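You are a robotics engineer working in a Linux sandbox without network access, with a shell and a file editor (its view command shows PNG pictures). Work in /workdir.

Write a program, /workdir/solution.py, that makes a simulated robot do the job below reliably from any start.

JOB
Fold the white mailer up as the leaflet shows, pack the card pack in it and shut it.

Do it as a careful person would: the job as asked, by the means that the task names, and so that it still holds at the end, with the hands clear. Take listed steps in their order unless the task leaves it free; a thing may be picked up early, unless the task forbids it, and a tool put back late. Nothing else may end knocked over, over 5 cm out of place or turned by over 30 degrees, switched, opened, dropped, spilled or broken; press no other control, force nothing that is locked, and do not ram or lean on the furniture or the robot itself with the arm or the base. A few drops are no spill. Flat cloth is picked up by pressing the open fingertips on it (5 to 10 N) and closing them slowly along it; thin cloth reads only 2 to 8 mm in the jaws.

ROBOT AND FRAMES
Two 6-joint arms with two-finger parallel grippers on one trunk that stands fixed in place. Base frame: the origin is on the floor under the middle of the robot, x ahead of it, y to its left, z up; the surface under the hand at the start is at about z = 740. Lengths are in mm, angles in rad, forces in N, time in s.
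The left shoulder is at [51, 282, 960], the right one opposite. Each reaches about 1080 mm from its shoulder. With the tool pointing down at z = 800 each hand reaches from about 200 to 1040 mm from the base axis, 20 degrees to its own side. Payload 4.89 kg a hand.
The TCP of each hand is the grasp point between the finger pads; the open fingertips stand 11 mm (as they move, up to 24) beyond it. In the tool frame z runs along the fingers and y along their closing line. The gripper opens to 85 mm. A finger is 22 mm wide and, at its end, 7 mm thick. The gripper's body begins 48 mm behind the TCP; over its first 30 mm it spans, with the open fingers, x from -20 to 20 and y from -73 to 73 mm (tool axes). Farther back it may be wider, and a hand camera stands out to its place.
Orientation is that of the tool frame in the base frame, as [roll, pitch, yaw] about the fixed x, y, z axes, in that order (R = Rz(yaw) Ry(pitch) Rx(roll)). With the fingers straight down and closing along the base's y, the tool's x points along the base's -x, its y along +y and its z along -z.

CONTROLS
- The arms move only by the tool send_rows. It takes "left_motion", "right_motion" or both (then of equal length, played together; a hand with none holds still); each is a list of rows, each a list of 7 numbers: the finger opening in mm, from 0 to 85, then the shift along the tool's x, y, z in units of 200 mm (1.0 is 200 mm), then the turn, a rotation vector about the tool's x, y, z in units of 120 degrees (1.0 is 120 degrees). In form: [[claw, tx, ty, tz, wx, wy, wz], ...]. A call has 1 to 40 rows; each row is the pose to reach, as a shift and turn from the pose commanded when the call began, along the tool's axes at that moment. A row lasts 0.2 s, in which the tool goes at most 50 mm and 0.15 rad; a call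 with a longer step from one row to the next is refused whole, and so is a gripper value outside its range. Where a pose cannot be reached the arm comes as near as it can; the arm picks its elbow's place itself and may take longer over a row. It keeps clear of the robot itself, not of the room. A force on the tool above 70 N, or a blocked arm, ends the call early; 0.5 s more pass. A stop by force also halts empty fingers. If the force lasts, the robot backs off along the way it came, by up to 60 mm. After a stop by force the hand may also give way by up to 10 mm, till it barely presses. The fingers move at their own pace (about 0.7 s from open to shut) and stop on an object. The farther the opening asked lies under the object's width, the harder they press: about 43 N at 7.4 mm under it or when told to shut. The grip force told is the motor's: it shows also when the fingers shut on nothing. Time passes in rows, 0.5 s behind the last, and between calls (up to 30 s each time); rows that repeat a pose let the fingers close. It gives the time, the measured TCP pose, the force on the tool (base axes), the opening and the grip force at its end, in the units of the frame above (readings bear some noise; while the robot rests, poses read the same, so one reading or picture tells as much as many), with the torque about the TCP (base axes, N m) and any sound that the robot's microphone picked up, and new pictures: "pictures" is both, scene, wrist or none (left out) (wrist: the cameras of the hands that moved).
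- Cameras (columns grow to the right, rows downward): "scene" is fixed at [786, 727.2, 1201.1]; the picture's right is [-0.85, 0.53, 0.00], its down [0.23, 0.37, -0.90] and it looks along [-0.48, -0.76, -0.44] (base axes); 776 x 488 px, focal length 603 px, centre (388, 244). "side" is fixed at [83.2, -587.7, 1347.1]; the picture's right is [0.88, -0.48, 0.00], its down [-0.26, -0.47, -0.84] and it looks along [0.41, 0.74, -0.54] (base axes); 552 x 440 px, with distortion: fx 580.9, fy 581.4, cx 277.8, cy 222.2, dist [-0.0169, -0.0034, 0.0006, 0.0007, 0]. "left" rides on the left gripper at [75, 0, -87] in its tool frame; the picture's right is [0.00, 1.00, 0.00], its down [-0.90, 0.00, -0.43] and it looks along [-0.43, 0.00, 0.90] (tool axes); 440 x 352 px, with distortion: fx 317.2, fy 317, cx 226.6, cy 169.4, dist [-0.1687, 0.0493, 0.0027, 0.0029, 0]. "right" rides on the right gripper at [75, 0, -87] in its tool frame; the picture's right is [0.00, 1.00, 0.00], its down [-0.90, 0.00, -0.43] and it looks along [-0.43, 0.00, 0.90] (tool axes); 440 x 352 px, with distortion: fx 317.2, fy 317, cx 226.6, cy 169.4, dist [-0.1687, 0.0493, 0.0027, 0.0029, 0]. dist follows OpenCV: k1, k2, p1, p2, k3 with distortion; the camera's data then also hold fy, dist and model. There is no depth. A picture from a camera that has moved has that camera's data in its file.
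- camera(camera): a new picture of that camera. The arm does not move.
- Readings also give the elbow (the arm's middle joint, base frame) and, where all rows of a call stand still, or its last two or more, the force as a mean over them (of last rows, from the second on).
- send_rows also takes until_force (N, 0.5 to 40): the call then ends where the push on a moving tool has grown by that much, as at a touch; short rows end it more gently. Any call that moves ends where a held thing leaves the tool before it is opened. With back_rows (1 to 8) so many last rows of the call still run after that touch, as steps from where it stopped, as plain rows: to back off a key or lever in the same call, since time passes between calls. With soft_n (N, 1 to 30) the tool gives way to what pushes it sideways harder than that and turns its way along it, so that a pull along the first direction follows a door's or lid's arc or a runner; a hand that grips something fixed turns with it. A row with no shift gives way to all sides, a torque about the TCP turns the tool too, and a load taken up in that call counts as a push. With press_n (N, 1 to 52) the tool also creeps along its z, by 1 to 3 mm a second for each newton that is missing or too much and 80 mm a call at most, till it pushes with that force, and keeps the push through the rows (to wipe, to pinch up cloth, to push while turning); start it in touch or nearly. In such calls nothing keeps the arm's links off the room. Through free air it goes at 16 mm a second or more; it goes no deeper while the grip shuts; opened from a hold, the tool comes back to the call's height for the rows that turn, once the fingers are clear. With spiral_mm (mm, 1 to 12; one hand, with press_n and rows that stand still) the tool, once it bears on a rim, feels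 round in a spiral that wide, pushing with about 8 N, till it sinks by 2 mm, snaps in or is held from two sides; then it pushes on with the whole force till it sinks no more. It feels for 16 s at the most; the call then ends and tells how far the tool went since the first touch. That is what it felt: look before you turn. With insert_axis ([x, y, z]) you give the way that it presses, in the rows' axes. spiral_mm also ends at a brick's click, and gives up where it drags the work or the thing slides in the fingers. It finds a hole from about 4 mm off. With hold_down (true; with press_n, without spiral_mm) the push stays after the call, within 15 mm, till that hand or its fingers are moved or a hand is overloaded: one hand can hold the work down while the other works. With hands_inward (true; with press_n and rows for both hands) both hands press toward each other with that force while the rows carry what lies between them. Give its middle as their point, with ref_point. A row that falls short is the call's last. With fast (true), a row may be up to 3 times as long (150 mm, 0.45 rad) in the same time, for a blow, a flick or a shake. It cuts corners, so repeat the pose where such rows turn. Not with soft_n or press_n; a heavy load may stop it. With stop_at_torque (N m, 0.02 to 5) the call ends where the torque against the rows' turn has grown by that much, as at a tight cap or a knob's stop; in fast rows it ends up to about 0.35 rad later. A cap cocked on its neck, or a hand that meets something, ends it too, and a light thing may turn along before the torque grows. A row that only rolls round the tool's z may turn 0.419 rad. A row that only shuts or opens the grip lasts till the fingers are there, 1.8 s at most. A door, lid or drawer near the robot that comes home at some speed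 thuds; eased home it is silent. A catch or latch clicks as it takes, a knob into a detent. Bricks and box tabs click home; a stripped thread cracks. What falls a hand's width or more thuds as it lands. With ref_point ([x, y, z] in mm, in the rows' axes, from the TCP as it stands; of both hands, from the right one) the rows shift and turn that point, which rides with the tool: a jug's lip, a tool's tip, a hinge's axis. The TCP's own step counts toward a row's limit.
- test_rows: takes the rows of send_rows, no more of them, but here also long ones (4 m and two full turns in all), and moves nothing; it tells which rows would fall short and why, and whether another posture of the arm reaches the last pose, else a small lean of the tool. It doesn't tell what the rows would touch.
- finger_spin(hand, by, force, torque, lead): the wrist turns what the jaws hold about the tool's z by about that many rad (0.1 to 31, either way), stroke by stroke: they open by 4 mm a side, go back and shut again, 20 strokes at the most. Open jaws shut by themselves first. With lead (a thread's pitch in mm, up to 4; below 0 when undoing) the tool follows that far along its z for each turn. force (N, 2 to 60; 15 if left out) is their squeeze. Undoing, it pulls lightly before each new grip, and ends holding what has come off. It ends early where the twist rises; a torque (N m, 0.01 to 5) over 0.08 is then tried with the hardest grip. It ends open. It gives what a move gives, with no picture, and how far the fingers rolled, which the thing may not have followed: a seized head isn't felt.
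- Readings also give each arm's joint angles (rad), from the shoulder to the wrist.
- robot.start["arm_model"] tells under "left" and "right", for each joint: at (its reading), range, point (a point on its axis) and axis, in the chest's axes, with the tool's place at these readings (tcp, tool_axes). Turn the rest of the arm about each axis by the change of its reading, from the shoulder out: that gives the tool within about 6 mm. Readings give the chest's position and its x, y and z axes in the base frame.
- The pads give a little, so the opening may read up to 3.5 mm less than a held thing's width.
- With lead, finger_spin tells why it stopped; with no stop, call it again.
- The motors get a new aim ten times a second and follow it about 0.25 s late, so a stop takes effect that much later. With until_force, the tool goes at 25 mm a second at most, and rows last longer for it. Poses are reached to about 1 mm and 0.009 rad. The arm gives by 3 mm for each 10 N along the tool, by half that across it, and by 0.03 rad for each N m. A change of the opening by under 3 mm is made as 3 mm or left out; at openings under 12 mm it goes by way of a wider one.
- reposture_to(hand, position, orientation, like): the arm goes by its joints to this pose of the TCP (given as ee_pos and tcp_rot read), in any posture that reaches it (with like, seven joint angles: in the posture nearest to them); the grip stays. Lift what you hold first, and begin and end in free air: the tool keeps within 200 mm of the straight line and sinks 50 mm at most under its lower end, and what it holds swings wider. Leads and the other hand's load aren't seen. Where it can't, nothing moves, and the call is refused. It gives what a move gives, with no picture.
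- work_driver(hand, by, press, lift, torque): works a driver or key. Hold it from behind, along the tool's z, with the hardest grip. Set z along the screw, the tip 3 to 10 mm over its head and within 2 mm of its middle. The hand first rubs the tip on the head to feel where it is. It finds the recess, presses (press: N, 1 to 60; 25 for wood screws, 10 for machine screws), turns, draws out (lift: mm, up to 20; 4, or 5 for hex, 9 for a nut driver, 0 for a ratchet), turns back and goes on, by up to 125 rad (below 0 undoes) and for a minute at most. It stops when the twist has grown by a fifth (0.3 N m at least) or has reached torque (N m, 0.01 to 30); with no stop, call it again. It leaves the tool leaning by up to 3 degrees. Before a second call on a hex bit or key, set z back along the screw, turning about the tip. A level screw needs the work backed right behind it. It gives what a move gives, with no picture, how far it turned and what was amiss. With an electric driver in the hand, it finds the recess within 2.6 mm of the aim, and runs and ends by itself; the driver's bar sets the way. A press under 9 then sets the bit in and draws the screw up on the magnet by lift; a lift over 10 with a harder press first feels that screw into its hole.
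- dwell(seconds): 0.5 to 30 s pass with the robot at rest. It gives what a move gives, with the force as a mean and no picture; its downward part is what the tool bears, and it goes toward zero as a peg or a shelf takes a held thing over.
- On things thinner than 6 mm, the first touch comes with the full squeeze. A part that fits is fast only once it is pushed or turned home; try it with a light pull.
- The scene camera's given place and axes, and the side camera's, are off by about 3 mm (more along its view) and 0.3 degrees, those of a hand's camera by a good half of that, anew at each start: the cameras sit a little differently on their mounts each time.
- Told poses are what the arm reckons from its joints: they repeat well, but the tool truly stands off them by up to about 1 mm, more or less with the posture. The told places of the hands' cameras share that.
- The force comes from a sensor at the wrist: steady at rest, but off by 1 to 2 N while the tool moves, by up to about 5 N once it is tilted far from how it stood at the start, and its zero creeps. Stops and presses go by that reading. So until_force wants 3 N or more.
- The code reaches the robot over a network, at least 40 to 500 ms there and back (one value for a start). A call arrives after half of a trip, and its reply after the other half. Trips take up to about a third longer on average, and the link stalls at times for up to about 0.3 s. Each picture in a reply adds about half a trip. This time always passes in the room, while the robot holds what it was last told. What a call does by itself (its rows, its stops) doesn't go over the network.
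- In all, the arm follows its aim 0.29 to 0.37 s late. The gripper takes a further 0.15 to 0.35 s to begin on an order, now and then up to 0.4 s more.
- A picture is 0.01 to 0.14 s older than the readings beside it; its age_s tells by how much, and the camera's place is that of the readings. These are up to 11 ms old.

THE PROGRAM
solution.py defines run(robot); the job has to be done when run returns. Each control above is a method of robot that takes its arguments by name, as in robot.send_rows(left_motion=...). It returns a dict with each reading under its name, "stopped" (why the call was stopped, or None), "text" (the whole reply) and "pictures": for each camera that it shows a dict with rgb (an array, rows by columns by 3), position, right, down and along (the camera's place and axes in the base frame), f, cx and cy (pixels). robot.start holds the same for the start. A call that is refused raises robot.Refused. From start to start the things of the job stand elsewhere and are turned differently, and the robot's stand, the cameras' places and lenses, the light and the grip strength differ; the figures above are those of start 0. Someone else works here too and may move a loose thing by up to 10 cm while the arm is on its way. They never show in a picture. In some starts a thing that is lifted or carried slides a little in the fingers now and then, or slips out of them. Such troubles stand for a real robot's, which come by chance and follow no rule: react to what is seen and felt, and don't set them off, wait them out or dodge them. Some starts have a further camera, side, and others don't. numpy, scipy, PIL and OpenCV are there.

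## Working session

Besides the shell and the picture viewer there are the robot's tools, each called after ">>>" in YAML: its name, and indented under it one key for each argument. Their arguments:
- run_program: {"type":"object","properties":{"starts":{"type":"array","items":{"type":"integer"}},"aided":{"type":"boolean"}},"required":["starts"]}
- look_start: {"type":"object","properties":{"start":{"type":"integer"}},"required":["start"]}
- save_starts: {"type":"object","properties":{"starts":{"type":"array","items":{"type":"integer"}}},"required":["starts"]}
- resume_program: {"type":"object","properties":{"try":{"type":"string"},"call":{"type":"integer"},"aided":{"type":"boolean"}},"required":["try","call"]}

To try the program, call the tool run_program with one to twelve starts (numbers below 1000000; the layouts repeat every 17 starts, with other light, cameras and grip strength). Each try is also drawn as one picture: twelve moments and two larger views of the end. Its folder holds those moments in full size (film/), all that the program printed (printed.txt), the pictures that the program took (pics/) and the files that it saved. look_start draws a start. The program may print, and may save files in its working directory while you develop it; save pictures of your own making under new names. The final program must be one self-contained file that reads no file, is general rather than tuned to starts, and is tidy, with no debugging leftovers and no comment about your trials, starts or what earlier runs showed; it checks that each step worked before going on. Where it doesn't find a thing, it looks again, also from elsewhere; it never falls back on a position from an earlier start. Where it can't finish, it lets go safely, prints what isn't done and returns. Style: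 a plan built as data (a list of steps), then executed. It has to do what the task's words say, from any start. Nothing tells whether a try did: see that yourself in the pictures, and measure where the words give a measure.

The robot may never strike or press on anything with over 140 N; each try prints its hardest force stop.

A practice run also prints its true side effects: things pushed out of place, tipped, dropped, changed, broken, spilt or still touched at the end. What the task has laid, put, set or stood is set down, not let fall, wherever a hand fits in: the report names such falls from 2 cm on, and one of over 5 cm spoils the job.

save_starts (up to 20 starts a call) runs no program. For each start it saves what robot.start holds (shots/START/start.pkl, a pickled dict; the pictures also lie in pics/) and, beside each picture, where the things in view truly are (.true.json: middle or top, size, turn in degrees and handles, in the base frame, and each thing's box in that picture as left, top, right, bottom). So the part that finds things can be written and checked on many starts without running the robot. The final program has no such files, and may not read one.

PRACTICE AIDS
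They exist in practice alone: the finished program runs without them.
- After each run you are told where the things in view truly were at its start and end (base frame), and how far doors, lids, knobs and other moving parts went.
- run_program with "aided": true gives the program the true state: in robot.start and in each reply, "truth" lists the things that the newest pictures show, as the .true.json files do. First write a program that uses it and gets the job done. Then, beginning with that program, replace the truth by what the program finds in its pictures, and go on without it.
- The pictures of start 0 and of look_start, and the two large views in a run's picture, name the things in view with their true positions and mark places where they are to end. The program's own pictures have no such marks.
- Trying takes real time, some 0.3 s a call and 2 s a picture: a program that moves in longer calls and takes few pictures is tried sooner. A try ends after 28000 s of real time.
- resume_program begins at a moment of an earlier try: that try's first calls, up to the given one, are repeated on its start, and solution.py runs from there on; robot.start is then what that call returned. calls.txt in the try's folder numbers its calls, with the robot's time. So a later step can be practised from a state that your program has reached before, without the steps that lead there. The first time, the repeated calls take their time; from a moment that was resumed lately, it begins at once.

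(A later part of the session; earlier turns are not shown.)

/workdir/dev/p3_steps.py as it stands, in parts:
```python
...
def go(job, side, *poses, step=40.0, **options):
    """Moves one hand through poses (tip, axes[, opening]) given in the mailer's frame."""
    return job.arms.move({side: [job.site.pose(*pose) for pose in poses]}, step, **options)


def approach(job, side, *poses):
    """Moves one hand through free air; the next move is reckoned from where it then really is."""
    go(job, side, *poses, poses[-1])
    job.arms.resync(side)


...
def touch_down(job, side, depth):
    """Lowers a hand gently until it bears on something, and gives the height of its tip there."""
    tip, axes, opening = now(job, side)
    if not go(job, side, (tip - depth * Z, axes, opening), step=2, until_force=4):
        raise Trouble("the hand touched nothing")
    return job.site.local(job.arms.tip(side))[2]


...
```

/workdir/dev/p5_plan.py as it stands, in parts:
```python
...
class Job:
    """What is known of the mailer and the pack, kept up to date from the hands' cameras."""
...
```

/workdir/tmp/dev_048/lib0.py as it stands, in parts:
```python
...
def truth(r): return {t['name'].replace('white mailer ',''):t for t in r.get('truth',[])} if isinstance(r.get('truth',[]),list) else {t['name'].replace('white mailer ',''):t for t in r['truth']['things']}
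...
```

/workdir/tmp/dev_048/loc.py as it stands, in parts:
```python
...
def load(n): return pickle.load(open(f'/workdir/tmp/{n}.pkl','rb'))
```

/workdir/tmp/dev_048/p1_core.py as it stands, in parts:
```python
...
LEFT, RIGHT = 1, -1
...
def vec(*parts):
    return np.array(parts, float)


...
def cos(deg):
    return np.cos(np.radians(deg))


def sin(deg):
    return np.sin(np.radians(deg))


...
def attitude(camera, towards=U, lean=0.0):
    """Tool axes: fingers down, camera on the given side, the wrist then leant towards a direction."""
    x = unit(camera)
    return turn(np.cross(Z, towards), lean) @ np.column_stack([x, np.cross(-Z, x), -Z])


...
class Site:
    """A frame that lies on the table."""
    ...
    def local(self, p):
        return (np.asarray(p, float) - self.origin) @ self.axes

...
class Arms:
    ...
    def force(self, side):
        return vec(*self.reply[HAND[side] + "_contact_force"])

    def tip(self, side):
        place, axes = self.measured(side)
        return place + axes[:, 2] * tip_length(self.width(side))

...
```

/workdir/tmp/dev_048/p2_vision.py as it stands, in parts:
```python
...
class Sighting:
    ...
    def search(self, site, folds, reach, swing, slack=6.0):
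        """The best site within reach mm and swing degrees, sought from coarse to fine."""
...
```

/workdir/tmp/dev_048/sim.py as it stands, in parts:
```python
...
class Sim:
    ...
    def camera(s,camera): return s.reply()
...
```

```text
truly, at the start (base frame, mm): white mailer middle [396.0, 278.0, 741.0], turned -69.0 degrees; card pack middle [420.0, -61.0, 752.0], turned 54.0 degrees; white mailer inside top [400.0, 280.0, 742.0], turned -69.0 degrees; mailer leaflet middle [758.0, 154.0, 873.0], turned -104.0 degrees; white mailer right inner wall middle [454.0, 129.0, 741.0], turned to 0.0 degrees (shut 90.0, open 0.0); white mailer left lid wing middle [502.0, 421.0, 741.0], turned to 0.0 degrees (shut 90.0, open 0.0); white mailer left back ear middle [426.0, 403.0, 741.0], turned to 0.0 degrees (shut 90.0, open 0.0); white mailer right wall top middle [445.0, 152.0, 741.0], turned to -0.0 degrees (shut 90.0, open 0.0); white mailer right back ear middle [502.0, 207.0, 741.0], turned to 0.0 degrees (shut 90.0, open 0.0); white mailer left inner wall middle [338.0, 428.0, 741.0], turned to 0.0 degrees (shut 90.0, open 0.0); white mailer right outer wall middle [435.0, 176.0, 741.0], turned to -0.0 degrees (shut 90.0, open 0.0); white mailer left wall top middle [347.0, 405.0, 741.0], turned to -0.0 degrees (shut 90.0, open 0.0); white mailer left outer wall middle [356.0, 381.0, 741.0], turned to -0.0 degrees (shut 90.0, open 0.0); white mailer right lid wing middle [570.0, 244.0, 741.0], turned to 0.0 degrees (shut 90.0, open 0.0); white mailer lid middle [534.0, 332.0, 741.0], turned to -0.0 degrees (shut 90.0, open 0.0); white mailer back wall middle [465.0, 305.0, 741.0], turned to -0.0 degrees (shut 90.0, open 0.0)
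truly, at the end (base frame, mm): white mailer middle [439.0, 237.0, 741.0], turned -91.0 degrees; card pack middle [437.0, 229.0, 754.0], turned 89.0 degrees; white mailer inside top [443.0, 237.0, 742.0], turned -91.0 degrees; white mailer left wall top middle [441.0, 321.0, 788.0], turned to 88.0 degrees (shut 90.0, open 0.0); white mailer right wall top middle [437.0, 154.0, 788.0], turned to 87.7 degrees (shut 90.0, open 0.0); white mailer left lid wing middle [439.0, 312.0, 770.0], turned to 101.1 degrees (shut 90.0, open 0.0); white mailer left outer wall middle [441.0, 323.0, 765.0], turned to 89.4 degrees (shut 90.0, open 0.0); white mailer left inner wall middle [441.0, 318.0, 765.0], turned to 91.1 degrees (shut 90.0, open 0.0); white mailer left front ear middle [412.0, 322.0, 763.0], turned to 89.4 degrees (shut 90.0, open 0.0); white mailer right front ear middle [408.0, 155.0, 763.0], turned to 89.4 degrees (shut 90.0, open 0.0); white mailer right lid wing middle [436.0, 164.0, 770.0], turned to 103.3 degrees (shut 90.0, open 0.0); white mailer left back ear middle [470.0, 320.0, 762.0], turned to 89.4 degrees (shut 90.0, open 0.0); white mailer right inner wall middle [437.0, 157.0, 765.0], turned to 91.4 degrees (shut 90.0, open 0.0); white mailer right outer wall middle [437.0, 151.0, 765.0], turned to 89.4 degrees (shut 90.0, open 0.0); white mailer lid middle [439.0, 237.0, 787.0], turned to 90.0 degrees (shut 90.0, open 0.0); white mailer tuck flap middle [390.0, 238.0, 766.0], turned to 89.5 degrees (shut 90.0, open 0.0)
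truly, parts that move: white mailer right inner wall turns from 90 (shut) to 0 (open) degrees: 0 at the start, 0 to 106.8 on the way, 91.4 at the end; white mailer left lid wing turns from 90 (shut) to 0 (open) degrees: 0 at the start, -0.6 to 170.7 on the way, 101.1 at the end; white mailer left back ear turns from 90 (shut) to 0 (open) degrees: 0 at the start, -63.8 to 159.8 on the way, 89.4 at the end; white mailer right wall top turns from 90 (shut) to 0 (open) degrees: -0 at the start, -0 to 89.1 on the way, 87.7 at the end; white mailer right back ear turns from 90 (shut) to 0 (open) degrees: 0 at the start, -63.8 to 156.2 on the way, 89.4 at the end; white mailer left inner wall turns from 90 (shut) to 0 (open) degrees: 0 at the start, 0 to 106.9 on the way, 91.1 at the end; white mailer right outer wall turns from 90 (shut) to 0 (open) degrees: -0 at the start, -2.9 to 90.5 on the way, 89.4 at the end; white mailer left wall top turns from 90 (shut) to 0 (open) degrees: -0 at the start, -1 to 88.3 on the way, 88 at the end
The mailer is folded, packed and shut.

start 29: the program ran to its end; ended at 695 s after 273 calls; force stops 0; side effects: none; picture: runs/052_start29/film.png
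truly, at the start (base frame, mm): white mailer middle [331.0, 176.0, 741.0], turned -97.0 degrees; card pack middle [364.0, -156.0, 752.0], turned -63.0 degrees; white mailer inside top [335.0, 176.0, 742.0], turned -97.0 degrees; mailer leaflet middle [730.0, 88.0, 873.0], turned -81.0 degrees; white mailer left inner wall middle [350.0, 335.0, 741.0], turned to 0.0 degrees (shut 90.0, open 0.0); white mailer left back ear middle [416.0, 272.0, 741.0], turned to 0.0 degrees (shut 90.0, open 0.0); white mailer left wall top middle [347.0, 310.0, 741.0], turned to -0.0 degrees (shut 90.0, open 0.0); white mailer left lid wing middle [491.0, 253.0, 741.0], turned to 0.0 degrees (shut 90.0, open 0.0); white mailer right lid wing middle [470.0, 65.0, 741.0], turned to 0.0 degrees (shut 90.0, open 0.0); white mailer left outer wall middle [344.0, 285.0, 741.0], turned to -0.0 degrees (shut 90.0, open 0.0); white mailer tuck flap middle [548.0, 151.0, 741.0], turned to -0.0 degrees (shut 90.0, open 0.0); white mailer left front ear middle [271.0, 289.0, 741.0], turned to -0.0 degrees (shut 90.0, open 0.0); white mailer right back ear middle [392.0, 63.0, 741.0], turned to 0.0 degrees (shut 90.0, open 0.0); white mailer back wall middle [406.0, 167.0, 741.0], turned to -0.0 degrees (shut 90.0, open 0.0); white mailer lid middle [478.0, 159.0, 741.0], turned to -0.0 degrees (shut 90.0, open 0.0); white mailer right inner wall middle [313.0, 17.0, 741.0], turned to 0.0 degrees (shut 90.0, open 0.0)
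truly, at the end (base frame, mm): white mailer middle [431.0, 141.0, 741.0], turned -91.0 degrees; card pack middle [430.0, 132.0, 754.0], turned 87.0 degrees; white mailer inside top [435.0, 141.0, 742.0], turned -91.0 degrees; white mailer left wall top middle [433.0, 225.0, 788.0], turned to 89.0 degrees (shut 90.0, open 0.0); white mailer right wall top middle [429.0, 57.0, 788.0], turned to 87.0 degrees (shut 90.0, open 0.0); white mailer left lid wing middle [431.0, 215.0, 770.0], turned to 102.3 degrees (shut 90.0, open 0.0); white mailer left outer wall middle [433.0, 227.0, 765.0], turned to 89.4 degrees (shut 90.0, open 0.0); white mailer right front ear middle [400.0, 58.0, 763.0], turned to 89.4 degrees (shut 90.0, open 0.0); white mailer left inner wall middle [433.0, 222.0, 765.0], turned to 90.1 degrees (shut 90.0, open 0.0); white mailer left front ear middle [404.0, 225.0, 763.0], turned to 89.4 degrees (shut 90.0, open 0.0); white mailer right lid wing middle [428.0, 68.0, 770.0], turned to 103.3 degrees (shut 90.0, open 0.0); white mailer right inner wall middle [429.0, 60.0, 765.0], turned to 92.1 degrees (shut 90.0, open 0.0); white mailer right outer wall middle [429.0, 55.0, 765.0], turned to 89.4 degrees (shut 90.0, open 0.0); white mailer left back ear middle [462.0, 224.0, 762.0], turned to 89.4 degrees (shut 90.0, open 0.0); white mailer lid middle [431.0, 141.0, 787.0], turned to 90.2 degrees (shut 90.0, open 0.0); white mailer tuck flap middle [382.0, 142.0, 765.0], turned to 89.3 degrees (shut 90.0, open 0.0)
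truly, parts that move: white mailer left inner wall turns from 90 (shut) to 0 (open) degrees: 0 at the start, 0 to 104.5 on the way, 90.1 at the end; white mailer left back ear turns from 90 (shut) to 0 (open) degrees: 0 at the start, -67.2 to 159.1 on the way, 89.4 at the end; white mailer left wall top turns from 90 (shut) to 0 (open) degrees: -0 at the start, -1 to 89.1 on the way, 89 at the end; white mailer left lid wing turns from 90 (shut) to 0 (open) degrees: 0 at the start, -0.9 to 172 on the way, 102.3 at the end; white mailer right lid wing turns from 90 (shut) to 0 (open) degrees: 0 at the start, 0 to 172 on the way, 103.3 at the end; white mailer left outer wall turns from 90 (shut) to 0 (open) degrees: -0 at the start, -3.9 to 90.5 on the way, 89.4 at the end; white mailer tuck flap turns from 90 (shut) to 0 (open) degrees: -0 at the start, -0 to 131.4 on the way, 89.3 at the end; white mailer left front ear turns from 90 (shut) to 0 (open) degrees: -0 at the start, -24.5 to 158.6 on the way, 89.4 at the end
The mailer is folded, packed and shut.

start 30: the program ran to its end; ended at 816 s after 269 calls; force stops 0; side effects: none; picture: runs/052_start30/film.png
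truly, at the start (base frame, mm): white mailer middle [439.0, 173.0, 741.0], turned -93.0 degrees; card pack middle [502.0, -143.0, 752.0], turned -71.0 degrees; white mailer inside top [443.0, 173.0, 742.0], turned -93.0 degrees; white mailer right inner wall middle [431.0, 13.0, 741.0], turned to 0.0 degrees (shut 90.0, open 0.0); white mailer right back ear middle [506.0, 64.0, 741.0], turned to 0.0 degrees (shut 90.0, open 0.0); white mailer right wall top middle [432.0, 38.0, 741.0], turned to -0.0 degrees (shut 90.0, open 0.0); white mailer right lid wing middle [584.0, 71.0, 741.0], turned to 0.0 degrees (shut 90.0, open 0.0); white mailer left lid wing middle [593.0, 260.0, 741.0], turned to 0.0 degrees (shut 90.0, open 0.0); white mailer right outer wall middle [433.0, 64.0, 741.0], turned to -0.0 degrees (shut 90.0, open 0.0); white mailer left inner wall middle [447.0, 333.0, 741.0], turned to 0.0 degrees (shut 90.0, open 0.0); white mailer left back ear middle [517.0, 274.0, 741.0], turned to 0.0 degrees (shut 90.0, open 0.0); white mailer left wall top middle [446.0, 308.0, 741.0], turned to -0.0 degrees (shut 90.0, open 0.0); white mailer left outer wall middle [444.0, 282.0, 741.0], turned to -0.0 degrees (shut 90.0, open 0.0); white mailer right front ear middle [361.0, 72.0, 741.0], turned to -0.0 degrees (shut 90.0, open 0.0); white mailer left front ear middle [371.0, 282.0, 741.0], turned to -0.0 degrees (shut 90.0, open 0.0); white mailer lid middle [586.0, 166.0, 741.0], turned to -0.0 degrees (shut 90.0, open 0.0)
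truly, at the end (base frame, mm): white mailer middle [432.0, 155.0, 741.0], turned -92.0 degrees; card pack middle [431.0, 144.0, 754.0], turned 87.0 degrees; white mailer inside top [436.0, 154.0, 742.0], turned -92.0 degrees; white mailer left wall top middle [435.0, 238.0, 788.0], turned to 88.5 degrees (shut 90.0, open 0.0); white mailer right wall top middle [430.0, 71.0, 788.0], turned to 87.3 degrees (shut 90.0, open 0.0); white mailer left lid wing middle [433.0, 229.0, 771.0], turned to 101.0 degrees (shut 90.0, open 0.0); white mailer left outer wall middle [435.0, 241.0, 765.0], turned to 89.4 degrees (shut 90.0, open 0.0); white mailer left inner wall middle [435.0, 235.0, 765.0], turned to 90.6 degrees (shut 90.0, open 0.0); white mailer left front ear middle [405.0, 239.0, 763.0], turned to 89.4 degrees (shut 90.0, open 0.0); white mailer right front ear middle [400.0, 72.0, 763.0], turned to 89.4 degrees (shut 90.0, open 0.0); white mailer right lid wing middle [428.0, 81.0, 771.0], turned to 103.3 degrees (shut 90.0, open 0.0); white mailer left back ear middle [464.0, 237.0, 762.0], turned to 89.4 degrees (shut 90.0, open 0.0); white mailer right inner wall middle [430.0, 74.0, 765.0], turned to 91.8 degrees (shut 90.0, open 0.0); white mailer right outer wall middle [429.0, 69.0, 765.0], turned to 89.4 degrees (shut 90.0, open 0.0); white mailer lid middle [432.0, 155.0, 788.0], turned to 89.1 degrees (shut 90.0, open 0.0); white mailer tuck flap middle [383.0, 156.0, 767.0], turned to 90.4 degrees (shut 90.0, open 0.0)
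truly, parts that move: white mailer right inner wall turns from 90 (shut) to 0 (open) degrees: 0 at the start, -0.1 to 107.5 on the way, 91.8 at the end; white mailer right back ear turns from 90 (shut) to 0 (open) degrees: 0 at the start, -55.1 to 159.5 on the way, 89.4 at the end; white mailer right wall top turns from 90 (shut) to 0 (open) degrees: -0 at the start, -0.1 to 88.3 on the way, 87.3 at the end; white mailer right lid wing turns from 90 (shut) to 0 (open) degrees: 0 at the start, 0 to 172.1 on the way, 103.3 at the end; white mailer left lid wing turns from 90 (shut) to 0 (open) degrees: 0 at the start, -0.4 to 170.1 on the way, 101 at the end; white mailer right outer wall turns from 90 (shut) to 0 (open) degrees: -0 at the start, -2.9 to 90.5 on the way, 89.4 at the end; white mailer left inner wall turns from 90 (shut) to 0 (open) degrees: 0 at the start, 0 to 106.5 on the way, 90.6 at the end; white mailer left back ear turns from 90 (shut) to 0 (open) degrees: 0 at the start, -55.1 to 157.7 on the way, 89.4 at the end
The mailer is folded, packed and shut.

start 31: the program ran to its end; ended at 653 s after 253 calls; force stops 0; side effects: none; picture: runs/052_start31/film.png
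truly, at the start (base frame, mm): white mailer middle [371.0, 117.0, 741.0], turned -30.0 degrees; card pack middle [386.0, -132.0, 752.0], turned -51.0 degrees; white mailer inside top [373.0, 121.0, 742.0], turned -30.0 degrees; white mailer tuck flap middle [480.0, 307.0, 741.0], turned to -0.0 degrees (shut 90.0, open 0.0); white mailer lid middle [445.0, 246.0, 741.0], turned to -0.0 degrees (shut 90.0, open 0.0); white mailer right lid wing middle [528.0, 201.0, 741.0], turned to 0.0 degrees (shut 90.0, open 0.0); white mailer left lid wing middle [364.0, 294.0, 741.0], turned to 0.0 degrees (shut 90.0, open 0.0); mailer leaflet middle [748.0, 193.0, 873.0], turned -101.0 degrees; white mailer right inner wall middle [511.0, 38.0, 741.0], turned to 0.0 degrees (shut 90.0, open 0.0); white mailer right front ear middle [427.0, 2.0, 741.0], turned to -0.0 degrees (shut 90.0, open 0.0); white mailer back wall middle [408.0, 182.0, 741.0], turned to -0.0 degrees (shut 90.0, open 0.0); white mailer right wall top middle [489.0, 50.0, 741.0], turned to -0.0 degrees (shut 90.0, open 0.0); white mailer right back ear middle [499.0, 128.0, 741.0], turned to 0.0 degrees (shut 90.0, open 0.0); white mailer left back ear middle [316.0, 233.0, 741.0], turned to 0.0 degrees (shut 90.0, open 0.0); white mailer right outer wall middle [467.0, 63.0, 741.0], turned to -0.0 degrees (shut 90.0, open 0.0); white mailer left outer wall middle [276.0, 171.0, 741.0], turned to -0.0 degrees (shut 90.0, open 0.0)
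truly, at the end (base frame, mm): white mailer middle [420.0, 168.0, 741.0], turned -92.0 degrees; white mailer inside top [424.0, 168.0, 742.0], turned -92.0 degrees; white mailer left wall top middle [423.0, 251.0, 788.0], turned to 88.2 degrees (shut 90.0, open 0.0); white mailer right wall top middle [416.0, 84.0, 788.0], turned to 88.2 degrees (shut 90.0, open 0.0); white mailer left lid wing middle [421.0, 242.0, 771.0], turned to 101.6 degrees (shut 90.0, open 0.0); white mailer right front ear middle [387.0, 85.0, 763.0], turned to 89.4 degrees (shut 90.0, open 0.0); white mailer left outer wall middle [423.0, 254.0, 765.0], turned to 89.4 degrees (shut 90.0, open 0.0); white mailer left inner wall middle [423.0, 249.0, 765.0], turned to 90.9 degrees (shut 90.0, open 0.0); white mailer left front ear middle [394.0, 253.0, 763.0], turned to 89.4 degrees (shut 90.0, open 0.0); white mailer right lid wing middle [415.0, 94.0, 771.0], turned to 103.3 degrees (shut 90.0, open 0.0); white mailer right outer wall middle [416.0, 82.0, 765.0], turned to 89.4 degrees (shut 90.0, open 0.0); white mailer right inner wall middle [416.0, 87.0, 765.0], turned to 90.9 degrees (shut 90.0, open 0.0); white mailer left back ear middle [452.0, 250.0, 762.0], turned to 89.4 degrees (shut 90.0, open 0.0); white mailer lid middle [420.0, 168.0, 787.0], turned to 89.4 degrees (shut 90.0, open 0.0); white mailer tuck flap middle [370.0, 170.0, 766.0], turned to 90.1 degrees (shut 90.0, open 0.0); white mailer right back ear middle [445.0, 83.0, 762.0], turned to 89.4 degrees (shut 90.0, open 0.0)
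truly, parts that move: white mailer tuck flap turns from 90 (shut) to 0 (open) degrees: -0 at the start, -0.1 to 133.4 on the way, 90.1 at the end; white mailer lid turns from 90 (shut) to 0 (open) degrees: -0 at the start, -11.3 to 89.4 on the way, 89.4 at the end; white mailer right lid wing turns from 90 (shut) to 0 (open) degrees: 0 at the start, -1.4 to 172.1 on the way, 103.3 at the end; white mailer left lid wing turns from 90 (shut) to 0 (open) degrees: 0 at the start, -0.4 to 171.6 on the way, 101.6 at the end; white mailer right inner wall turns from 90 (shut) to 0 (open) degrees: 0 at the start, 0 to 105 on the way, 90.9 at the end; white mailer right front ear turns from 90 (shut) to 0 (open) degrees: -0 at the start, -23.6 to 159.5 on the way, 89.4 at the end; white mailer back wall turns from 90 (shut) to 0 (open) degrees: -0 at the start, -0 to 162.6 on the way, 91.2 at the end; white mailer right wall top turns from 90 (shut) to 0 (open) degrees: -0 at the start, -0 to 89.1 on the way, 88.2 at the end
The mailer is folded, packed and shut.

start 18: the program ran to its end; ended at 777 s after 275 calls; force stops 0; side effects: none; picture: runs/052_start18/film.png
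truly, at the start (base frame, mm): white mailer middle [324.0, 139.0, 741.0], turned -95.0 degrees; card pack middle [386.0, -121.0, 752.0], turned 122.0 degrees; white mailer inside top [328.0, 138.0, 742.0], turned -95.0 degrees; white mailer right lid wing middle [465.0, 32.0, 741.0], turned to 0.0 degrees (shut 90.0, open 0.0); mailer leaflet middle [713.0, 101.0, 873.0], turned -99.0 degrees; white mailer right back ear middle [388.0, 28.0, 741.0], turned to 0.0 degrees (shut 90.0, open 0.0); white mailer tuck flap middle [541.0, 121.0, 741.0], turned to -0.0 degrees (shut 90.0, open 0.0); white mailer lid middle [471.0, 127.0, 741.0], turned to -0.0 degrees (shut 90.0, open 0.0); white mailer left lid wing middle [481.0, 221.0, 741.0], turned to 0.0 degrees (shut 90.0, open 0.0); white mailer right inner wall middle [311.0, -21.0, 741.0], turned to 0.0 degrees (shut 90.0, open 0.0); white mailer right wall top middle [313.0, 4.0, 741.0], turned to -0.0 degrees (shut 90.0, open 0.0); white mailer right outer wall middle [315.0, 29.0, 741.0], turned to -0.0 degrees (shut 90.0, open 0.0); white mailer back wall middle [398.0, 133.0, 741.0], turned to -0.0 degrees (shut 90.0, open 0.0); white mailer left back ear middle [405.0, 238.0, 741.0], turned to 0.0 degrees (shut 90.0, open 0.0); white mailer left inner wall middle [336.0, 299.0, 741.0], turned to 0.0 degrees (shut 90.0, open 0.0); white mailer right front ear middle [243.0, 40.0, 741.0], turned to -0.0 degrees (shut 90.0, open 0.0)
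truly, at the end (base frame, mm): white mailer middle [420.0, 179.0, 741.0], turned -92.0 degrees; card pack middle [417.0, 174.0, 754.0], turned -91.0 degrees; white mailer inside top [424.0, 179.0, 742.0], turned -92.0 degrees; white mailer left wall top middle [423.0, 263.0, 788.0], turned to 89.4 degrees (shut 90.0, open 0.0); white mailer right wall top middle [418.0, 96.0, 788.0], turned to 88.5 degrees (shut 90.0, open 0.0); white mailer left lid wing middle [421.0, 254.0, 771.0], turned to 101.6 degrees (shut 90.0, open 0.0); white mailer left outer wall middle [423.0, 266.0, 765.0], turned to 89.4 degrees (shut 90.0, open 0.0); white mailer left inner wall middle [422.0, 260.0, 765.0], turned to 89.7 degrees (shut 90.0, open 0.0); white mailer right front ear middle [389.0, 97.0, 763.0], turned to 89.4 degrees (shut 90.0, open 0.0); white mailer left front ear middle [393.0, 264.0, 763.0], turned to 89.4 degrees (shut 90.0, open 0.0); white mailer right lid wing middle [417.0, 106.0, 771.0], turned to 103.3 degrees (shut 90.0, open 0.0); white mailer right inner wall middle [418.0, 99.0, 765.0], turned to 90.6 degrees (shut 90.0, open 0.0); white mailer right outer wall middle [418.0, 93.0, 765.0], turned to 89.4 degrees (shut 90.0, open 0.0); white mailer left back ear middle [451.0, 262.0, 762.0], turned to 89.4 degrees (shut 90.0, open 0.0); white mailer lid middle [421.0, 179.0, 788.0], turned to 89.5 degrees (shut 90.0, open 0.0); white mailer tuck flap middle [371.0, 181.0, 767.0], turned to 90.0 degrees (shut 90.0, open 0.0)
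truly, parts that move: white mailer right lid wing turns from 90 (shut) to 0 (open) degrees: 0 at the start, 0 to 172 on the way, 103.3 at the end; white mailer right back ear turns from 90 (shut) to 0 (open) degrees: 0 at the start, -62.6 to 159 on the way, 89.4 at the end; white mailer tuck flap turns from 90 (shut) to 0 (open) degrees: -0 at the start, -0.1 to 130.4 on the way, 90 at the end; white mailer lid turns from 90 (shut) to 0 (open) degrees: -0 at the start, -8.9 to 89.5 on the way, 89.5 at the end; white mailer left lid wing turns from 90 (shut) to 0 (open) degrees: 0 at the start, -0.6 to 171.1 on the way, 101.6 at the end; white mailer right inner wall turns from 90 (shut) to 0 (open) degrees: 0 at the start, 0 to 106.6 on the way, 90.6 at the end; white mailer right wall top turns from 90 (shut) to 0 (open) degrees: -0 at the start, -0 to 88.7 on the way, 88.5 at the end; white mailer right outer wall turns from 90 (shut) to 0 (open) degrees: -0 at the start, -3.7 to 90.5 on the way, 89.4 at the end
The mailer is folded, packed and shut.
```

```bash
cd /workdir; cp -r dev tmp/dev_052; for s in 17 18 20 22 24 26 27 29 30 31; do echo "--- $s"; grep -h "==\|trouble" runs/052_start$s/log.txt | python3 -c "
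import sys,re
o=[]
for l in sys.stdin:
    m=re.search(r'== (\w+ ?\w* ?\w*).*?sh(\S+) pk(\S+).*fmax(\d+)',l)
    o.append(f'{m[1][:14]}:{m[2]}/{m[4]}' if m else 'TROUBLE')
print(' | '.join(o))"; done; head -12 runs/052_start20/log.txt | cut -c1-200; grep -h "put the card\|shut the lid" runs/052_start31/log.txt
```

```text
--- 17
survey :0.95/2 | make room at:0.98/7 | make room at:0.98/7 | start the fron:0.98/35 | draw the maile:0.92/4 | start the back:0.87/32 | draw the maile:0.87/4 | stand the fron:0.88/38 | fold the right:0.87/3 | fold the left:0.86/2 | roll the right:0.86/7 | roll the left:0.84/8 | put the card:0.82/4 | fold the tuck:0.84/5 | crease the lid:0.85/1 | shut the lid:0.91/4
--- 18
survey :0.96/1 | make room at:0.98/10 | make room at:0.98/8 | start the fron:0.98/37 | draw the maile:0.94/7 | start the back:0.86/32 | draw the maile:0.90/4 | stand the fron:0.90/35 | fold the right:0.88/5 | fold the left:0.87/3 | roll the right:0.87/10 | roll the left:0.84/9 | put the card:0.83/5 | fold the tuck:0.85/6 | crease the lid:0.85/2 | shut the lid:0.89/3
--- 20
survey :0.97/2 | make room at:0.98/9 | make room at:0.98/8 | TROUBLE | start the fron:0.98/37 | start the fron:0.98/36 | draw the maile:0.96/8 | start the back:0.90/31 | draw the maile:0.89/5 | stand the fron:0.88/35 | fold the right:0.87/2 | fold the left:0.88/3 | roll the right:0.87/9 | roll the left:0.81/8 | put the card:0.85/4 | fold the tuck:0.86/5 | crease the lid:0.85/2 | shut the lid:0.86/5
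--- 22
survey :0.82/1 | start the fron:0.92/35 | draw the maile:0.94/7 | start the back:0.87/30 | draw the maile:0.87/5 | stand the fron:0.89/37 | fold the right:0.89/3 | fold the left:0.89/3 | roll the right:0.84/10 | roll the left:0.82/13 | put the card:0.83/6 | fold the tuck:0.84/4 | crease the lid:0.87/3 | shut the lid:0.86/5
--- 24
survey :0.89/2 | start the fron:0.98/37 | draw the maile:0.98/7 | start the back:0.85/32 | draw the maile:0.87/6 | stand the fron:0.88/38 | fold the right:0.87/2 | fold the left:0.86/2 | roll the right:0.87/10 | roll the left:0.82/9 | put the card:0.84/5 | fold the tuck:0.86/4 | crease the lid:0.85/2 | shut the lid:0.87/3
--- 26
survey :0.87/2 | start the fron:0.98/36 | start the fron:0.96/36 | draw the maile:0.98/8 | start the back:0.91/31 | draw the maile:0.93/3 | stand the fron:0.87/37 | fold the right:0.87/3 | fold the left:0.88/2 | roll the right:0.85/6 | roll the left:0.86/8 | put the card:0.85/4 | fold the tuck:0.86/6 | crease the lid:0.87/2 | shut the lid:0.88/3
--- 27
survey :0.74/2 | start the fron:0.86/36 | draw the maile:0.94/6 | start the back:0.82/31 | draw the maile:0.84/4 | stand the fron:0.88/37 | fold the right:0.88/2 | fold the left:0.86/3 | roll the right:0.82/10 | roll the left:0.82/11 | put the card:0.83/3 | fold the tuck:0.78/5 | crease the lid:0.86/3 | shut the lid:0.85/4
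--- 29
survey :0.93/2 | make room at:0.99/8 | make room at:0.98/8 | start the fron:0.97/36 | draw the maile:0.98/8 | start the back:0.88/32 | draw the maile:0.88/7 | stand the fron:0.88/37 | fold the right:0.88/4 | fold the left:0.87/2 | roll the right:0.85/7 | roll the left:0.84/9 | put the card:0.84/4 | fold the tuck:0.84/7 | crease the lid:0.84/2 | shut the lid:0.85/4
--- 30
survey :0.80/2 | start the fron:0.98/37 | start the fron:0.98/37 | draw the maile:0.98/7 | start the back:0.85/31 | draw the maile:0.85/4 | stand the fron:0.85/37 | fold the right:0.85/3 | fold the left:0.84/2 | roll the right:0.83/7 | roll the left:0.81/9 | put the card:0.85/4 | fold the tuck:0.82/5 | crease the lid:0.81/3 | shut the lid:0.90/5
--- 31
survey :0.85/2 | start the fron:0.89/34 | draw the maile:0.93/10 | start the back:0.87/31 | draw the maile:0.86/6 | stand the fron:0.88/37 | fold the right:0.86/4 | fold the left:0.86/3 | roll the right:0.85/7 | roll the left:0.84/9 | put the card:0.83/4 | fold the tuck:0.86/6 | crease the lid:0.84/3 | shut the lid:0.89/5
[2 c6 t10] == survey [-0.7 -1.3 2.6] [ 0.9 -0.2 2.5] @[321. 138.] -5.6 sh0.97 pk0.88 Lid=1 fmax2
[3 c10 t25] confirm 129 129 F[-1 1 1][0 0 1] w[50.4, 85.3]
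[3 c11 t27] pressed F[-2 0 6][1 0 1] w[50.4, 85.3]
[3 c12 t30] slid F[-4 0 8][1 0 0] w[49.1, 85.3]
[4 c16 t37] == make room at the blank's front edge @[344. 139.] -7.2 sh0.98 pk0.87 Lid=0 fmax9
[5 c20 t52] confirm 129 129 F[-1 -1 2][0 0 1] w[50.4, 85.3]
[5 c21 t54] pressed F[-2 -1 7][0 1 1] w[50.4, 85.3]
[5 c22 t56] slid F[-3 0 7][0 0 1] w[48.7, 85.3]
[6 c26 t64] == make room at the blank's front edge @[355. 140.] -7.8 sh0.98 pk0.87 Lid=0 fmax8
[7 c30 t80] confirm 146 146 F[-6 -4 35][0 1 1] w[52.5, 85.3]
[8 c38 t92] trouble F[-4 -4 36][-3 1 5] w[51.7, 0.0]
[9 c46 t106] == start the front crease @[356. 143.] -7.7 sh0.98 pk0.87 F=2 Lid=0 fmax37 stopped in row 2 (left hand): 
[21 c202 t521] == put the card pack in @[416. 167.] -1.4 sh0.83 pk0.90 Lid=-2 lO=90 rO=90 fmax4
[25 c253 t653] == shut the lid @[418. 168.] -2.5 sh0.89 pk0.53 Lid=92 T=83 lW=98 lO=90 rW=110 rO=91 fmax5
```

View /workdir/runs/052_start31/film.png

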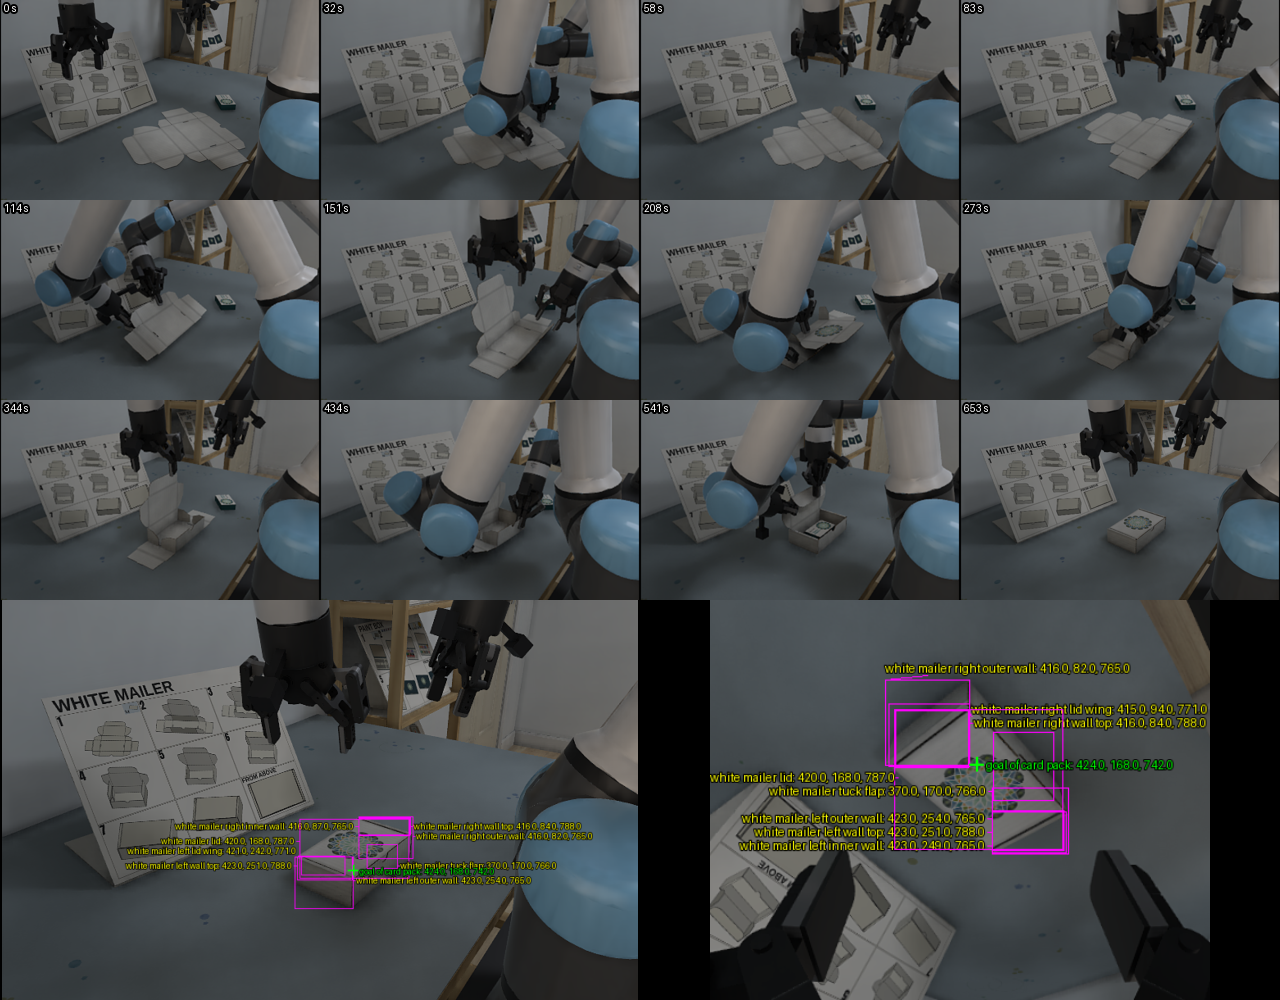

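```bash
cd /workdir; for s in 26 30; do head -6 runs/052_start$s/log.txt | cut -c1-160; sed -n 7,26p runs/052_start$s/calls.txt | tr '\n' ';'; echo; done; grep -c "start the front" runs/04[78]_start*/log.txt | tr '\n' ' '; sed -n 28,40p runs/052_start20/calls.txt | tr '\n' ';'
```

```text
[2 c6 t10] == survey [0.1 0.3 5.6] [ 0.5 -0.7 2.7] @[358. 98.] 25.3 sh0.87 pk0.81 Lid=1 fmax2
[3 c10 t24] confirm 140 140 F[-3 -4 36][-1 1 0] w[53.1, 85.2]
[4 c24 t58] == start the front crease @[361. 101.] 26.5 sh0.98 pk0.80 F=3 Lid=0 fmax36 stopped in row 3 (left hand): 
[5 c28 t74] confirm 141 141 F[-3 -2 36][0 1 0] w[53.7, 84.9]
[6 c42 t108] == start the front crease @[361. 104.] 26.6 sh0.96 pk0.79 F=53 Lid=0 fmax36 stopped in row 3 (left hand): 
[7 c53 t132] == draw the mailer to the work site @[359. 119.] -0.1 sh0.98 pk0.79 F=54 Lid=0 fmax8
7 19.4 s send_rows;8 22.1 s send_rows;9 24.5 s send_rows;10 24.6 s camera;11 28.6 s send_rows;12 30.5 s send_rows;13 32.5 s send_rows;14 33.6 s send_rows;15 34.8 s send_rows;16 37.7 s send_rows;17 39.3 s send_rows;18 43.1 s send_rows;19 48.4 s send_rows;20 51.6 s send_rows;21 52.9 s send_rows;22 58.5 s send_rows;23 58.6 s camera;24 59.0 s camera;25 68.2 s send_rows;26 71.0 s send_rows;
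[2 c6 t12] == survey [ 0.3 -0.7 6.4] [-0.4 0.2 -3.3] @[440. 171.] -3.2 sh0.80 pk0.85 Lid=1 fmax2
[3 c10 t29] confirm 136 136 F[-6 -3 36][1 0 1] w[52.5, 85.1]
[4 c22 t65] == start the front crease @[443. 174.] -1.8 sh0.98 pk0.85 F=6 Lid=1 fmax37 stopped in row 3 (left hand): 
[5 c26 t82] confirm 133 133 F[-5 -6 36][0 0 0] w[52.5, 85.1]
[6 c39 t120] == start the front crease @[446. 177.] -1.0 sh0.98 pk0.84 F=56 Lid=0 fmax37 stopped in row 3 (left hand): 
[7 c50 t148] == draw the mailer to the work site @[432. 148.] -0.2 sh0.98 pk0.87 F=56 Lid=0 fmax7
7 22.9 s send_rows;8 26.1 s send_rows;9 29.4 s send_rows;10 30.0 s camera;11 34.1 s send_rows;12 36.3 s send_rows;13 38.7 s send_rows;14 42.0 s send_rows;15 43.9 s send_rows;16 47.9 s send_rows;17 53.6 s send_rows;18 57.1 s send_rows;19 58.8 s send_rows;20 64.8 s send_rows;21 65.3 s camera;22 66.3 s camera;23 76.1 s send_rows;24 79.0 s send_rows;25 81.7 s send_rows;26 82.3 s camera;
runs/047_start1/log.txt:1 runs/047_start10/log.txt:1 runs/047_start4/log.txt:1 runs/047_start5/log.txt:1 runs/047_start7/log.txt:1 runs/047_start9/log.txt:2 runs/048_start10/log.txt:1 runs/048_start11/log.txt:1 runs/048_start12/log.txt:1 runs/048_start15/log.txt:1 runs/048_start16/log.txt:1 runs/048_start2/log.txt:3 runs/048_start6/log.txt:1 runs/048_start8/log.txt:1 28 76.8 s send_rows;29 80.0 s send_rows;30 80.2 s camera;31 83.6 s send_rows;32 85.6 s send_rows;33 87.7 s send_rows;34 88.7 s send_rows;35 89.8 s send_rows;36 91.1 s send_rows;37 92.3 s send_rows;38 92.6 s camera;39 93.8 s send_rows;40 95.1 s send_rows;
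```

```bash
cd /workdir; python3 - <<'E' > tmp/x.py
import pickle
d=pickle.load(open('/workdir/runs/052_start26/d03_view.pkl','rb'))['state']
d['mounts']={k:[round(float(x),3) for x in v] for k,v in d['mounts'].items()}
d['site']=tuple(map(float,d['site'])); d['pack']=tuple(map(float,d['pack'])); d['free']=float(d['free']); d['folds']={k:float(v) for k,v in d['folds'].items()}
print(f"ST={d!r}")
print('''
def setup(robot,st):
    job=Job(robot); job.site=Site(*st['site']); job.pack=Site(*st['pack']); job.folds=st['folds']; job.mounts={k:np.array(v) for k,v in st['mounts'].items()}; job.creased=set(st['creased']); job.latched=set(st['latched']); job.free_depth=st['free']; job.pack_lost=False
    return job
def tell(job,tag,pic=True):
    T=truth(job.robot.camera(camera=job.dbg)) if pic else {}
    m=T.get('white mailer')
    print(tag,'tip',job.site.local(job.arms.tip(RIGHT)).round(1),'F',(job.arms.force(RIGHT)@job.site.axes).round(1),'wall',T.get('front wall',{}).get('now'),m and job.site.local(m['centre']).round(1)[:2],file=job.out,flush=True)
''')
E
cat tmp/x.py - <<'E' | dev/mk.sh
def run(robot):
    job=setup(robot,ST); side=RIGHT; hinge=vec(-51,-35,0); out=-U; length=47; axes=attitude(-V)
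    start = hinge + out * (length + 14)
    approach(job, side, (start + 110 * Z, axes), (start + 7 * Z, axes)); tell(job,'above')
    floor = touch_down(job, side, 14) + 0.2; tell(job,'touch',0)
    def at(a, r):
        return hinge + out * (6.5 + r * cos(a)) + Z * (floor + r * sin(a)), axes
    radius = length - 2
    go(job, side, at(0, length + 7), at(0, radius), step=2); tell(job,'r%.1f'%radius)
    while (push := job.arms.force(side) @ job.site.axes @ out) < 6.3:
        radius -= np.clip((7.5 - push) / 1.7, 1, 3)
        if radius<35: break
        go(job, side, at(0, radius), step=2); tell(job,'r%.1f'%radius)
    for a in (4,8,12,16,24,32,40):
        go(job, side, at(a,radius), step=4); tell(job,'a%d'%a)
E
```

```text
(no output)
```

>>> resume_program:
  try: "052_start26"
  call: 10
  aided: true

```text
start 26: the program ran to its end; ended at 42 s after 23 calls; force stops 0; side effects: card mailer is still touched; card mailer front is still touched; picture: runs/053_start26/film.png
truly, at the start (base frame, mm): white mailer middle [359.0, 100.0, 741.0], turned -65.0 degrees; card pack middle [303.0, -202.0, 752.0], turned -165.0 degrees; white mailer inside top [363.0, 102.0, 742.0], turned -65.0 degrees; mailer leaflet middle [745.0, 184.0, 873.0], turned -73.0 degrees; white mailer tuck flap middle [556.0, 193.0, 741.0], turned to -0.0 degrees (shut 90.0, open 0.0); white mailer left lid wing middle [454.0, 250.0, 741.0], turned to 0.0 degrees (shut 90.0, open 0.0); white mailer lid middle [493.0, 163.0, 741.0], turned to -0.0 degrees (shut 90.0, open 0.0); white mailer right lid wing middle [535.0, 79.0, 741.0], turned to 0.0 degrees (shut 90.0, open 0.0); white mailer back wall middle [427.0, 132.0, 741.0], turned to -0.0 degrees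 (shut 90.0, open 0.0); white mailer left back ear middle [380.0, 226.0, 741.0], turned to 0.0 degrees (shut 90.0, open 0.0); white mailer right back ear middle [470.0, 36.0, 741.0], turned to 0.0 degrees (shut 90.0, open 0.0); white mailer right inner wall middle [428.0, -45.0, 741.0], turned to 0.0 degrees (shut 90.0, open 0.0); white mailer right wall top middle [417.0, -22.0, 741.0], turned to -0.0 degrees (shut 90.0, open 0.0); white mailer left outer wall middle [312.0, 199.0, 741.0], turned to -0.0 degrees (shut 90.0, open 0.0); white mailer left wall top middle [301.0, 222.0, 741.0], turned to -0.0 degrees (shut 90.0, open 0.0); white mailer right outer wall middle [406.0, 1.0, 741.0], turned to -0.0 degrees (shut 90.0, open 0.0)
truly, at the end (base frame, mm): white mailer middle [361.0, 101.0, 741.0], turned -64.0 degrees; card pack middle [303.0, -202.0, 752.0], turned -165.0 degrees; white mailer inside top [364.0, 102.0, 742.0], turned -64.0 degrees; white mailer front wall middle [298.0, 70.0, 754.0], turned to 33.5 degrees (shut 90.0, open 0.0); white mailer left outer wall middle [313.0, 199.0, 741.0], turned to 0.1 degrees (shut 90.0, open 0.0); white mailer left back ear middle [380.0, 227.0, 741.0], turned to 0.1 degrees (shut 90.0, open 0.0); white mailer back wall middle [428.0, 133.0, 741.0], turned to 0.1 degrees (shut 90.0, open 0.0); white mailer right front ear middle [345.0, -24.0, 753.0], turned to -0.0 degrees (shut 90.0, open 0.0); white mailer left wall top middle [301.0, 222.0, 741.0], turned to -0.0 degrees (shut 90.0, open 0.0); white mailer left front ear middle [252.0, 165.0, 753.0], turned to 0.0 degrees (shut 90.0, open 0.0); white mailer left inner wall middle [290.0, 245.0, 741.0], turned to -0.0 degrees (shut 90.0, open 0.0);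 white mailer right outer wall middle [409.0, 2.0, 741.0], turned to 0.0 degrees (shut 90.0, open 0.0); white mailer left lid wing middle [454.0, 251.0, 741.0], turned to -0.0 degrees (shut 90.0, open 0.0); white mailer lid middle [494.0, 166.0, 741.0], turned to -0.0 degrees (shut 90.0, open 0.0); white mailer right wall top middle [420.0, -21.0, 741.0], turned to -0.0 degrees (shut 90.0, open 0.0); white mailer right inner wall middle [431.0, -44.0, 741.0], turned to -0.0 degrees (shut 90.0, open 0.0)
truly, parts that move: white mailer tuck flap turns from 90 (shut) to 0 (open) degrees: -0 at the start, -0 to -0 on the way, -0 at the end; white mailer left lid wing turns from 90 (shut) to 0 (open) degrees: 0 at the start, 0 to 0 on the way, -0 at the end; white mailer lid turns from 90 (shut) to 0 (open) degrees: -0 at the start, -0 to -0 on the way, -0 at the end; white mailer right lid wing turns from 90 (shut) to 0 (open) degrees: 0 at the start, 0 to 0 on the way, 0 at the end; white mailer back wall turns from 90 (shut) to 0 (open) degrees: -0 at the start, -0 to 0.1 on the way, 0.1 at the end; white mailer left back ear turns from 90 (shut) to 0 (open) degrees: 0 at the start, 0 to 0.1 on the way, 0.1 at the end; white mailer right back ear turns from 90 (shut) to 0 (open) degrees: 0 at the start, 0 to 0 on the way, 0 at the end; white mailer right inner wall turns from 90 (shut) to 0 (open) degrees: 0 at the start, 0 to 0 on the way, -0 at the end
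```

```bash
cd /workdir; cat runs/053_start26/log.txt runs/053_start26/printed.txt
```

```text
above tip [-112.8  -33.7    6.6] F [0.3 0.7 0.6] wall 0.0 [1.5 1.4]
touch tip [-112.8  -33.9   -0.3] F [0.  1.  0.2] wall None None
r45.0 tip [-102.4  -35.3    0.3] F [-0.2  0.2  0.4] wall 0.0 [1.5 1.4]
r42.0 tip [-1.012e+02 -3.480e+01  1.000e-01] F [-4.3  1.   0.1] wall 0.0 [1.5 1.4]
r40.1 tip [-100.4  -35.2    0. ] F [-8.  -0.4  1.6] wall 0.0 [2.4 1. ]
a4 tip [-100.   -35.5    1.9] F [-6.5 -1.4 -0.3] wall 2.6 [2.4 1. ]
a8 tip [-99.8 -35.5   4.6] F [-6.7 -1.3 -0.6] wall 5.9 [2.4 1. ]
a12 tip [-99.2 -35.6   7.3] F [-5.6 -1.8 -0.3] wall 9.2 [2.4 1. ]
a16 tip [-98.3 -35.6  10.1] F [-5.  -1.  -1.3] wall 12.6 [2.4 1. ]
a24 tip [-96.9 -35.3  15.1] F [-5.7 -1.6 -0.7] wall 18.4 [2.9 1.9]
a32 tip [-94.5 -35.3  20.5] F [-6.2 -0.8  0.1] wall 25.9 [3.8 1.5]
a40 tip [-90.8 -35.3  25.6] F [-8.1 -1.5  2.5] wall 33.5 [3.8 1.5]
```

```bash
cd /workdir; sed -i 's/for a in (4,8,12,16,24,32,40):/for a in (8,16,24,32,40,46,52,58,64,70,76,82):/' solution.py; cat >> solution.py <<'E'
    go(job, side, at(82, length + 20), step=8); tell(job,'free')
E
```

```text
(no output)
```

>>> resume_program:
  try: "052_start26"
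  call: 10
  aided: true

```text
start 26: the program ran to its end; ended at 52 s after 35 calls; force stops 0; side effects: card mailer is still touched; picture: runs/054_start26/film.png
truly, at the start (base frame, mm): white mailer middle [359.0, 100.0, 741.0], turned -65.0 degrees; card pack middle [303.0, -202.0, 752.0], turned -165.0 degrees; white mailer inside top [363.0, 102.0, 742.0], turned -65.0 degrees; mailer leaflet middle [745.0, 184.0, 873.0], turned -73.0 degrees; white mailer tuck flap middle [556.0, 193.0, 741.0], turned to -0.0 degrees (shut 90.0, open 0.0); white mailer left lid wing middle [454.0, 250.0, 741.0], turned to 0.0 degrees (shut 90.0, open 0.0); white mailer lid middle [493.0, 163.0, 741.0], turned to -0.0 degrees (shut 90.0, open 0.0); white mailer right lid wing middle [535.0, 79.0, 741.0], turned to 0.0 degrees (shut 90.0, open 0.0); white mailer back wall middle [427.0, 132.0, 741.0], turned to -0.0 degrees (shut 90.0, open 0.0); white mailer left back ear middle [380.0, 226.0, 741.0], turned to 0.0 degrees (shut 90.0, open 0.0); white mailer right back ear middle [470.0, 36.0, 741.0], turned to 0.0 degrees (shut 90.0, open 0.0); white mailer right inner wall middle [428.0, -45.0, 741.0], turned to 0.0 degrees (shut 90.0, open 0.0); white mailer right wall top middle [417.0, -22.0, 741.0], turned to -0.0 degrees (shut 90.0, open 0.0); white mailer left outer wall middle [312.0, 199.0, 741.0], turned to -0.0 degrees (shut 90.0, open 0.0); white mailer left wall top middle [301.0, 222.0, 741.0], turned to -0.0 degrees (shut 90.0, open 0.0); white mailer right outer wall middle [406.0, 1.0, 741.0], turned to -0.0 degrees (shut 90.0, open 0.0)
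truly, at the end (base frame, mm): white mailer middle [361.0, 101.0, 741.0], turned -64.0 degrees; card pack middle [303.0, -202.0, 752.0], turned -165.0 degrees; white mailer inside top [365.0, 103.0, 742.0], turned -64.0 degrees; white mailer left outer wall middle [313.0, 199.0, 741.0], turned to 0.1 degrees (shut 90.0, open 0.0); white mailer left back ear middle [380.0, 227.0, 741.0], turned to 0.1 degrees (shut 90.0, open 0.0); white mailer back wall middle [428.0, 134.0, 741.0], turned to 0.1 degrees (shut 90.0, open 0.0); white mailer front wall middle [298.0, 70.0, 755.0], turned to 35.7 degrees (shut 90.0, open 0.0); white mailer left wall top middle [302.0, 222.0, 741.0], turned to -0.0 degrees (shut 90.0, open 0.0); white mailer right front ear middle [345.0, -24.0, 754.0], turned to -0.0 degrees (shut 90.0, open 0.0); white mailer left front ear middle [253.0, 165.0, 754.0], turned to 0.0 degrees (shut 90.0, open 0.0); white mailer left inner wall middle [291.0, 245.0, 741.0], turned to -0.0 degrees (shut 90.0, open 0.0); white mailer left lid wing middle [454.0, 252.0, 741.0], turned to -0.0 degrees (shut 90.0, open 0.0); white mailer right outer wall middle [409.0, 3.0, 741.0], turned to 0.0 degrees (shut 90.0, open 0.0); white mailer lid middle [494.0, 166.0, 741.0], turned to -0.0 degrees (shut 90.0, open 0.0); white mailer right wall top middle [420.0, -21.0, 741.0], turned to -0.0 degrees (shut 90.0, open 0.0); white mailer right back ear middle [473.0, 38.0, 741.0], turned to 0.0 degrees (shut 90.0, open 0.0)
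truly, parts that move: white mailer tuck flap turns from 90 (shut) to 0 (open) degrees: -0 at the start, -0 to -0 on the way, -0 at the end; white mailer left lid wing turns from 90 (shut) to 0 (open) degrees: 0 at the start, 0 to 0 on the way, -0 at the end; white mailer lid turns from 90 (shut) to 0 (open) degrees: -0 at the start, -0 to -0 on the way, -0 at the end; white mailer right lid wing turns from 90 (shut) to 0 (open) degrees: 0 at the start, 0 to 0 on the way, 0 at the end; white mailer back wall turns from 90 (shut) to 0 (open) degrees: -0 at the start, -0 to 0.1 on the way, 0.1 at the end; white mailer left back ear turns from 90 (shut) to 0 (open) degrees: 0 at the start, 0 to 0.1 on the way, 0.1 at the end; white mailer right back ear turns from 90 (shut) to 0 (open) degrees: 0 at the start, 0 to 0 on the way, 0 at the end; white mailer right inner wall turns from 90 (shut) to 0 (open) degrees: 0 at the start, 0 to 0 on the way, -0 at the end
```

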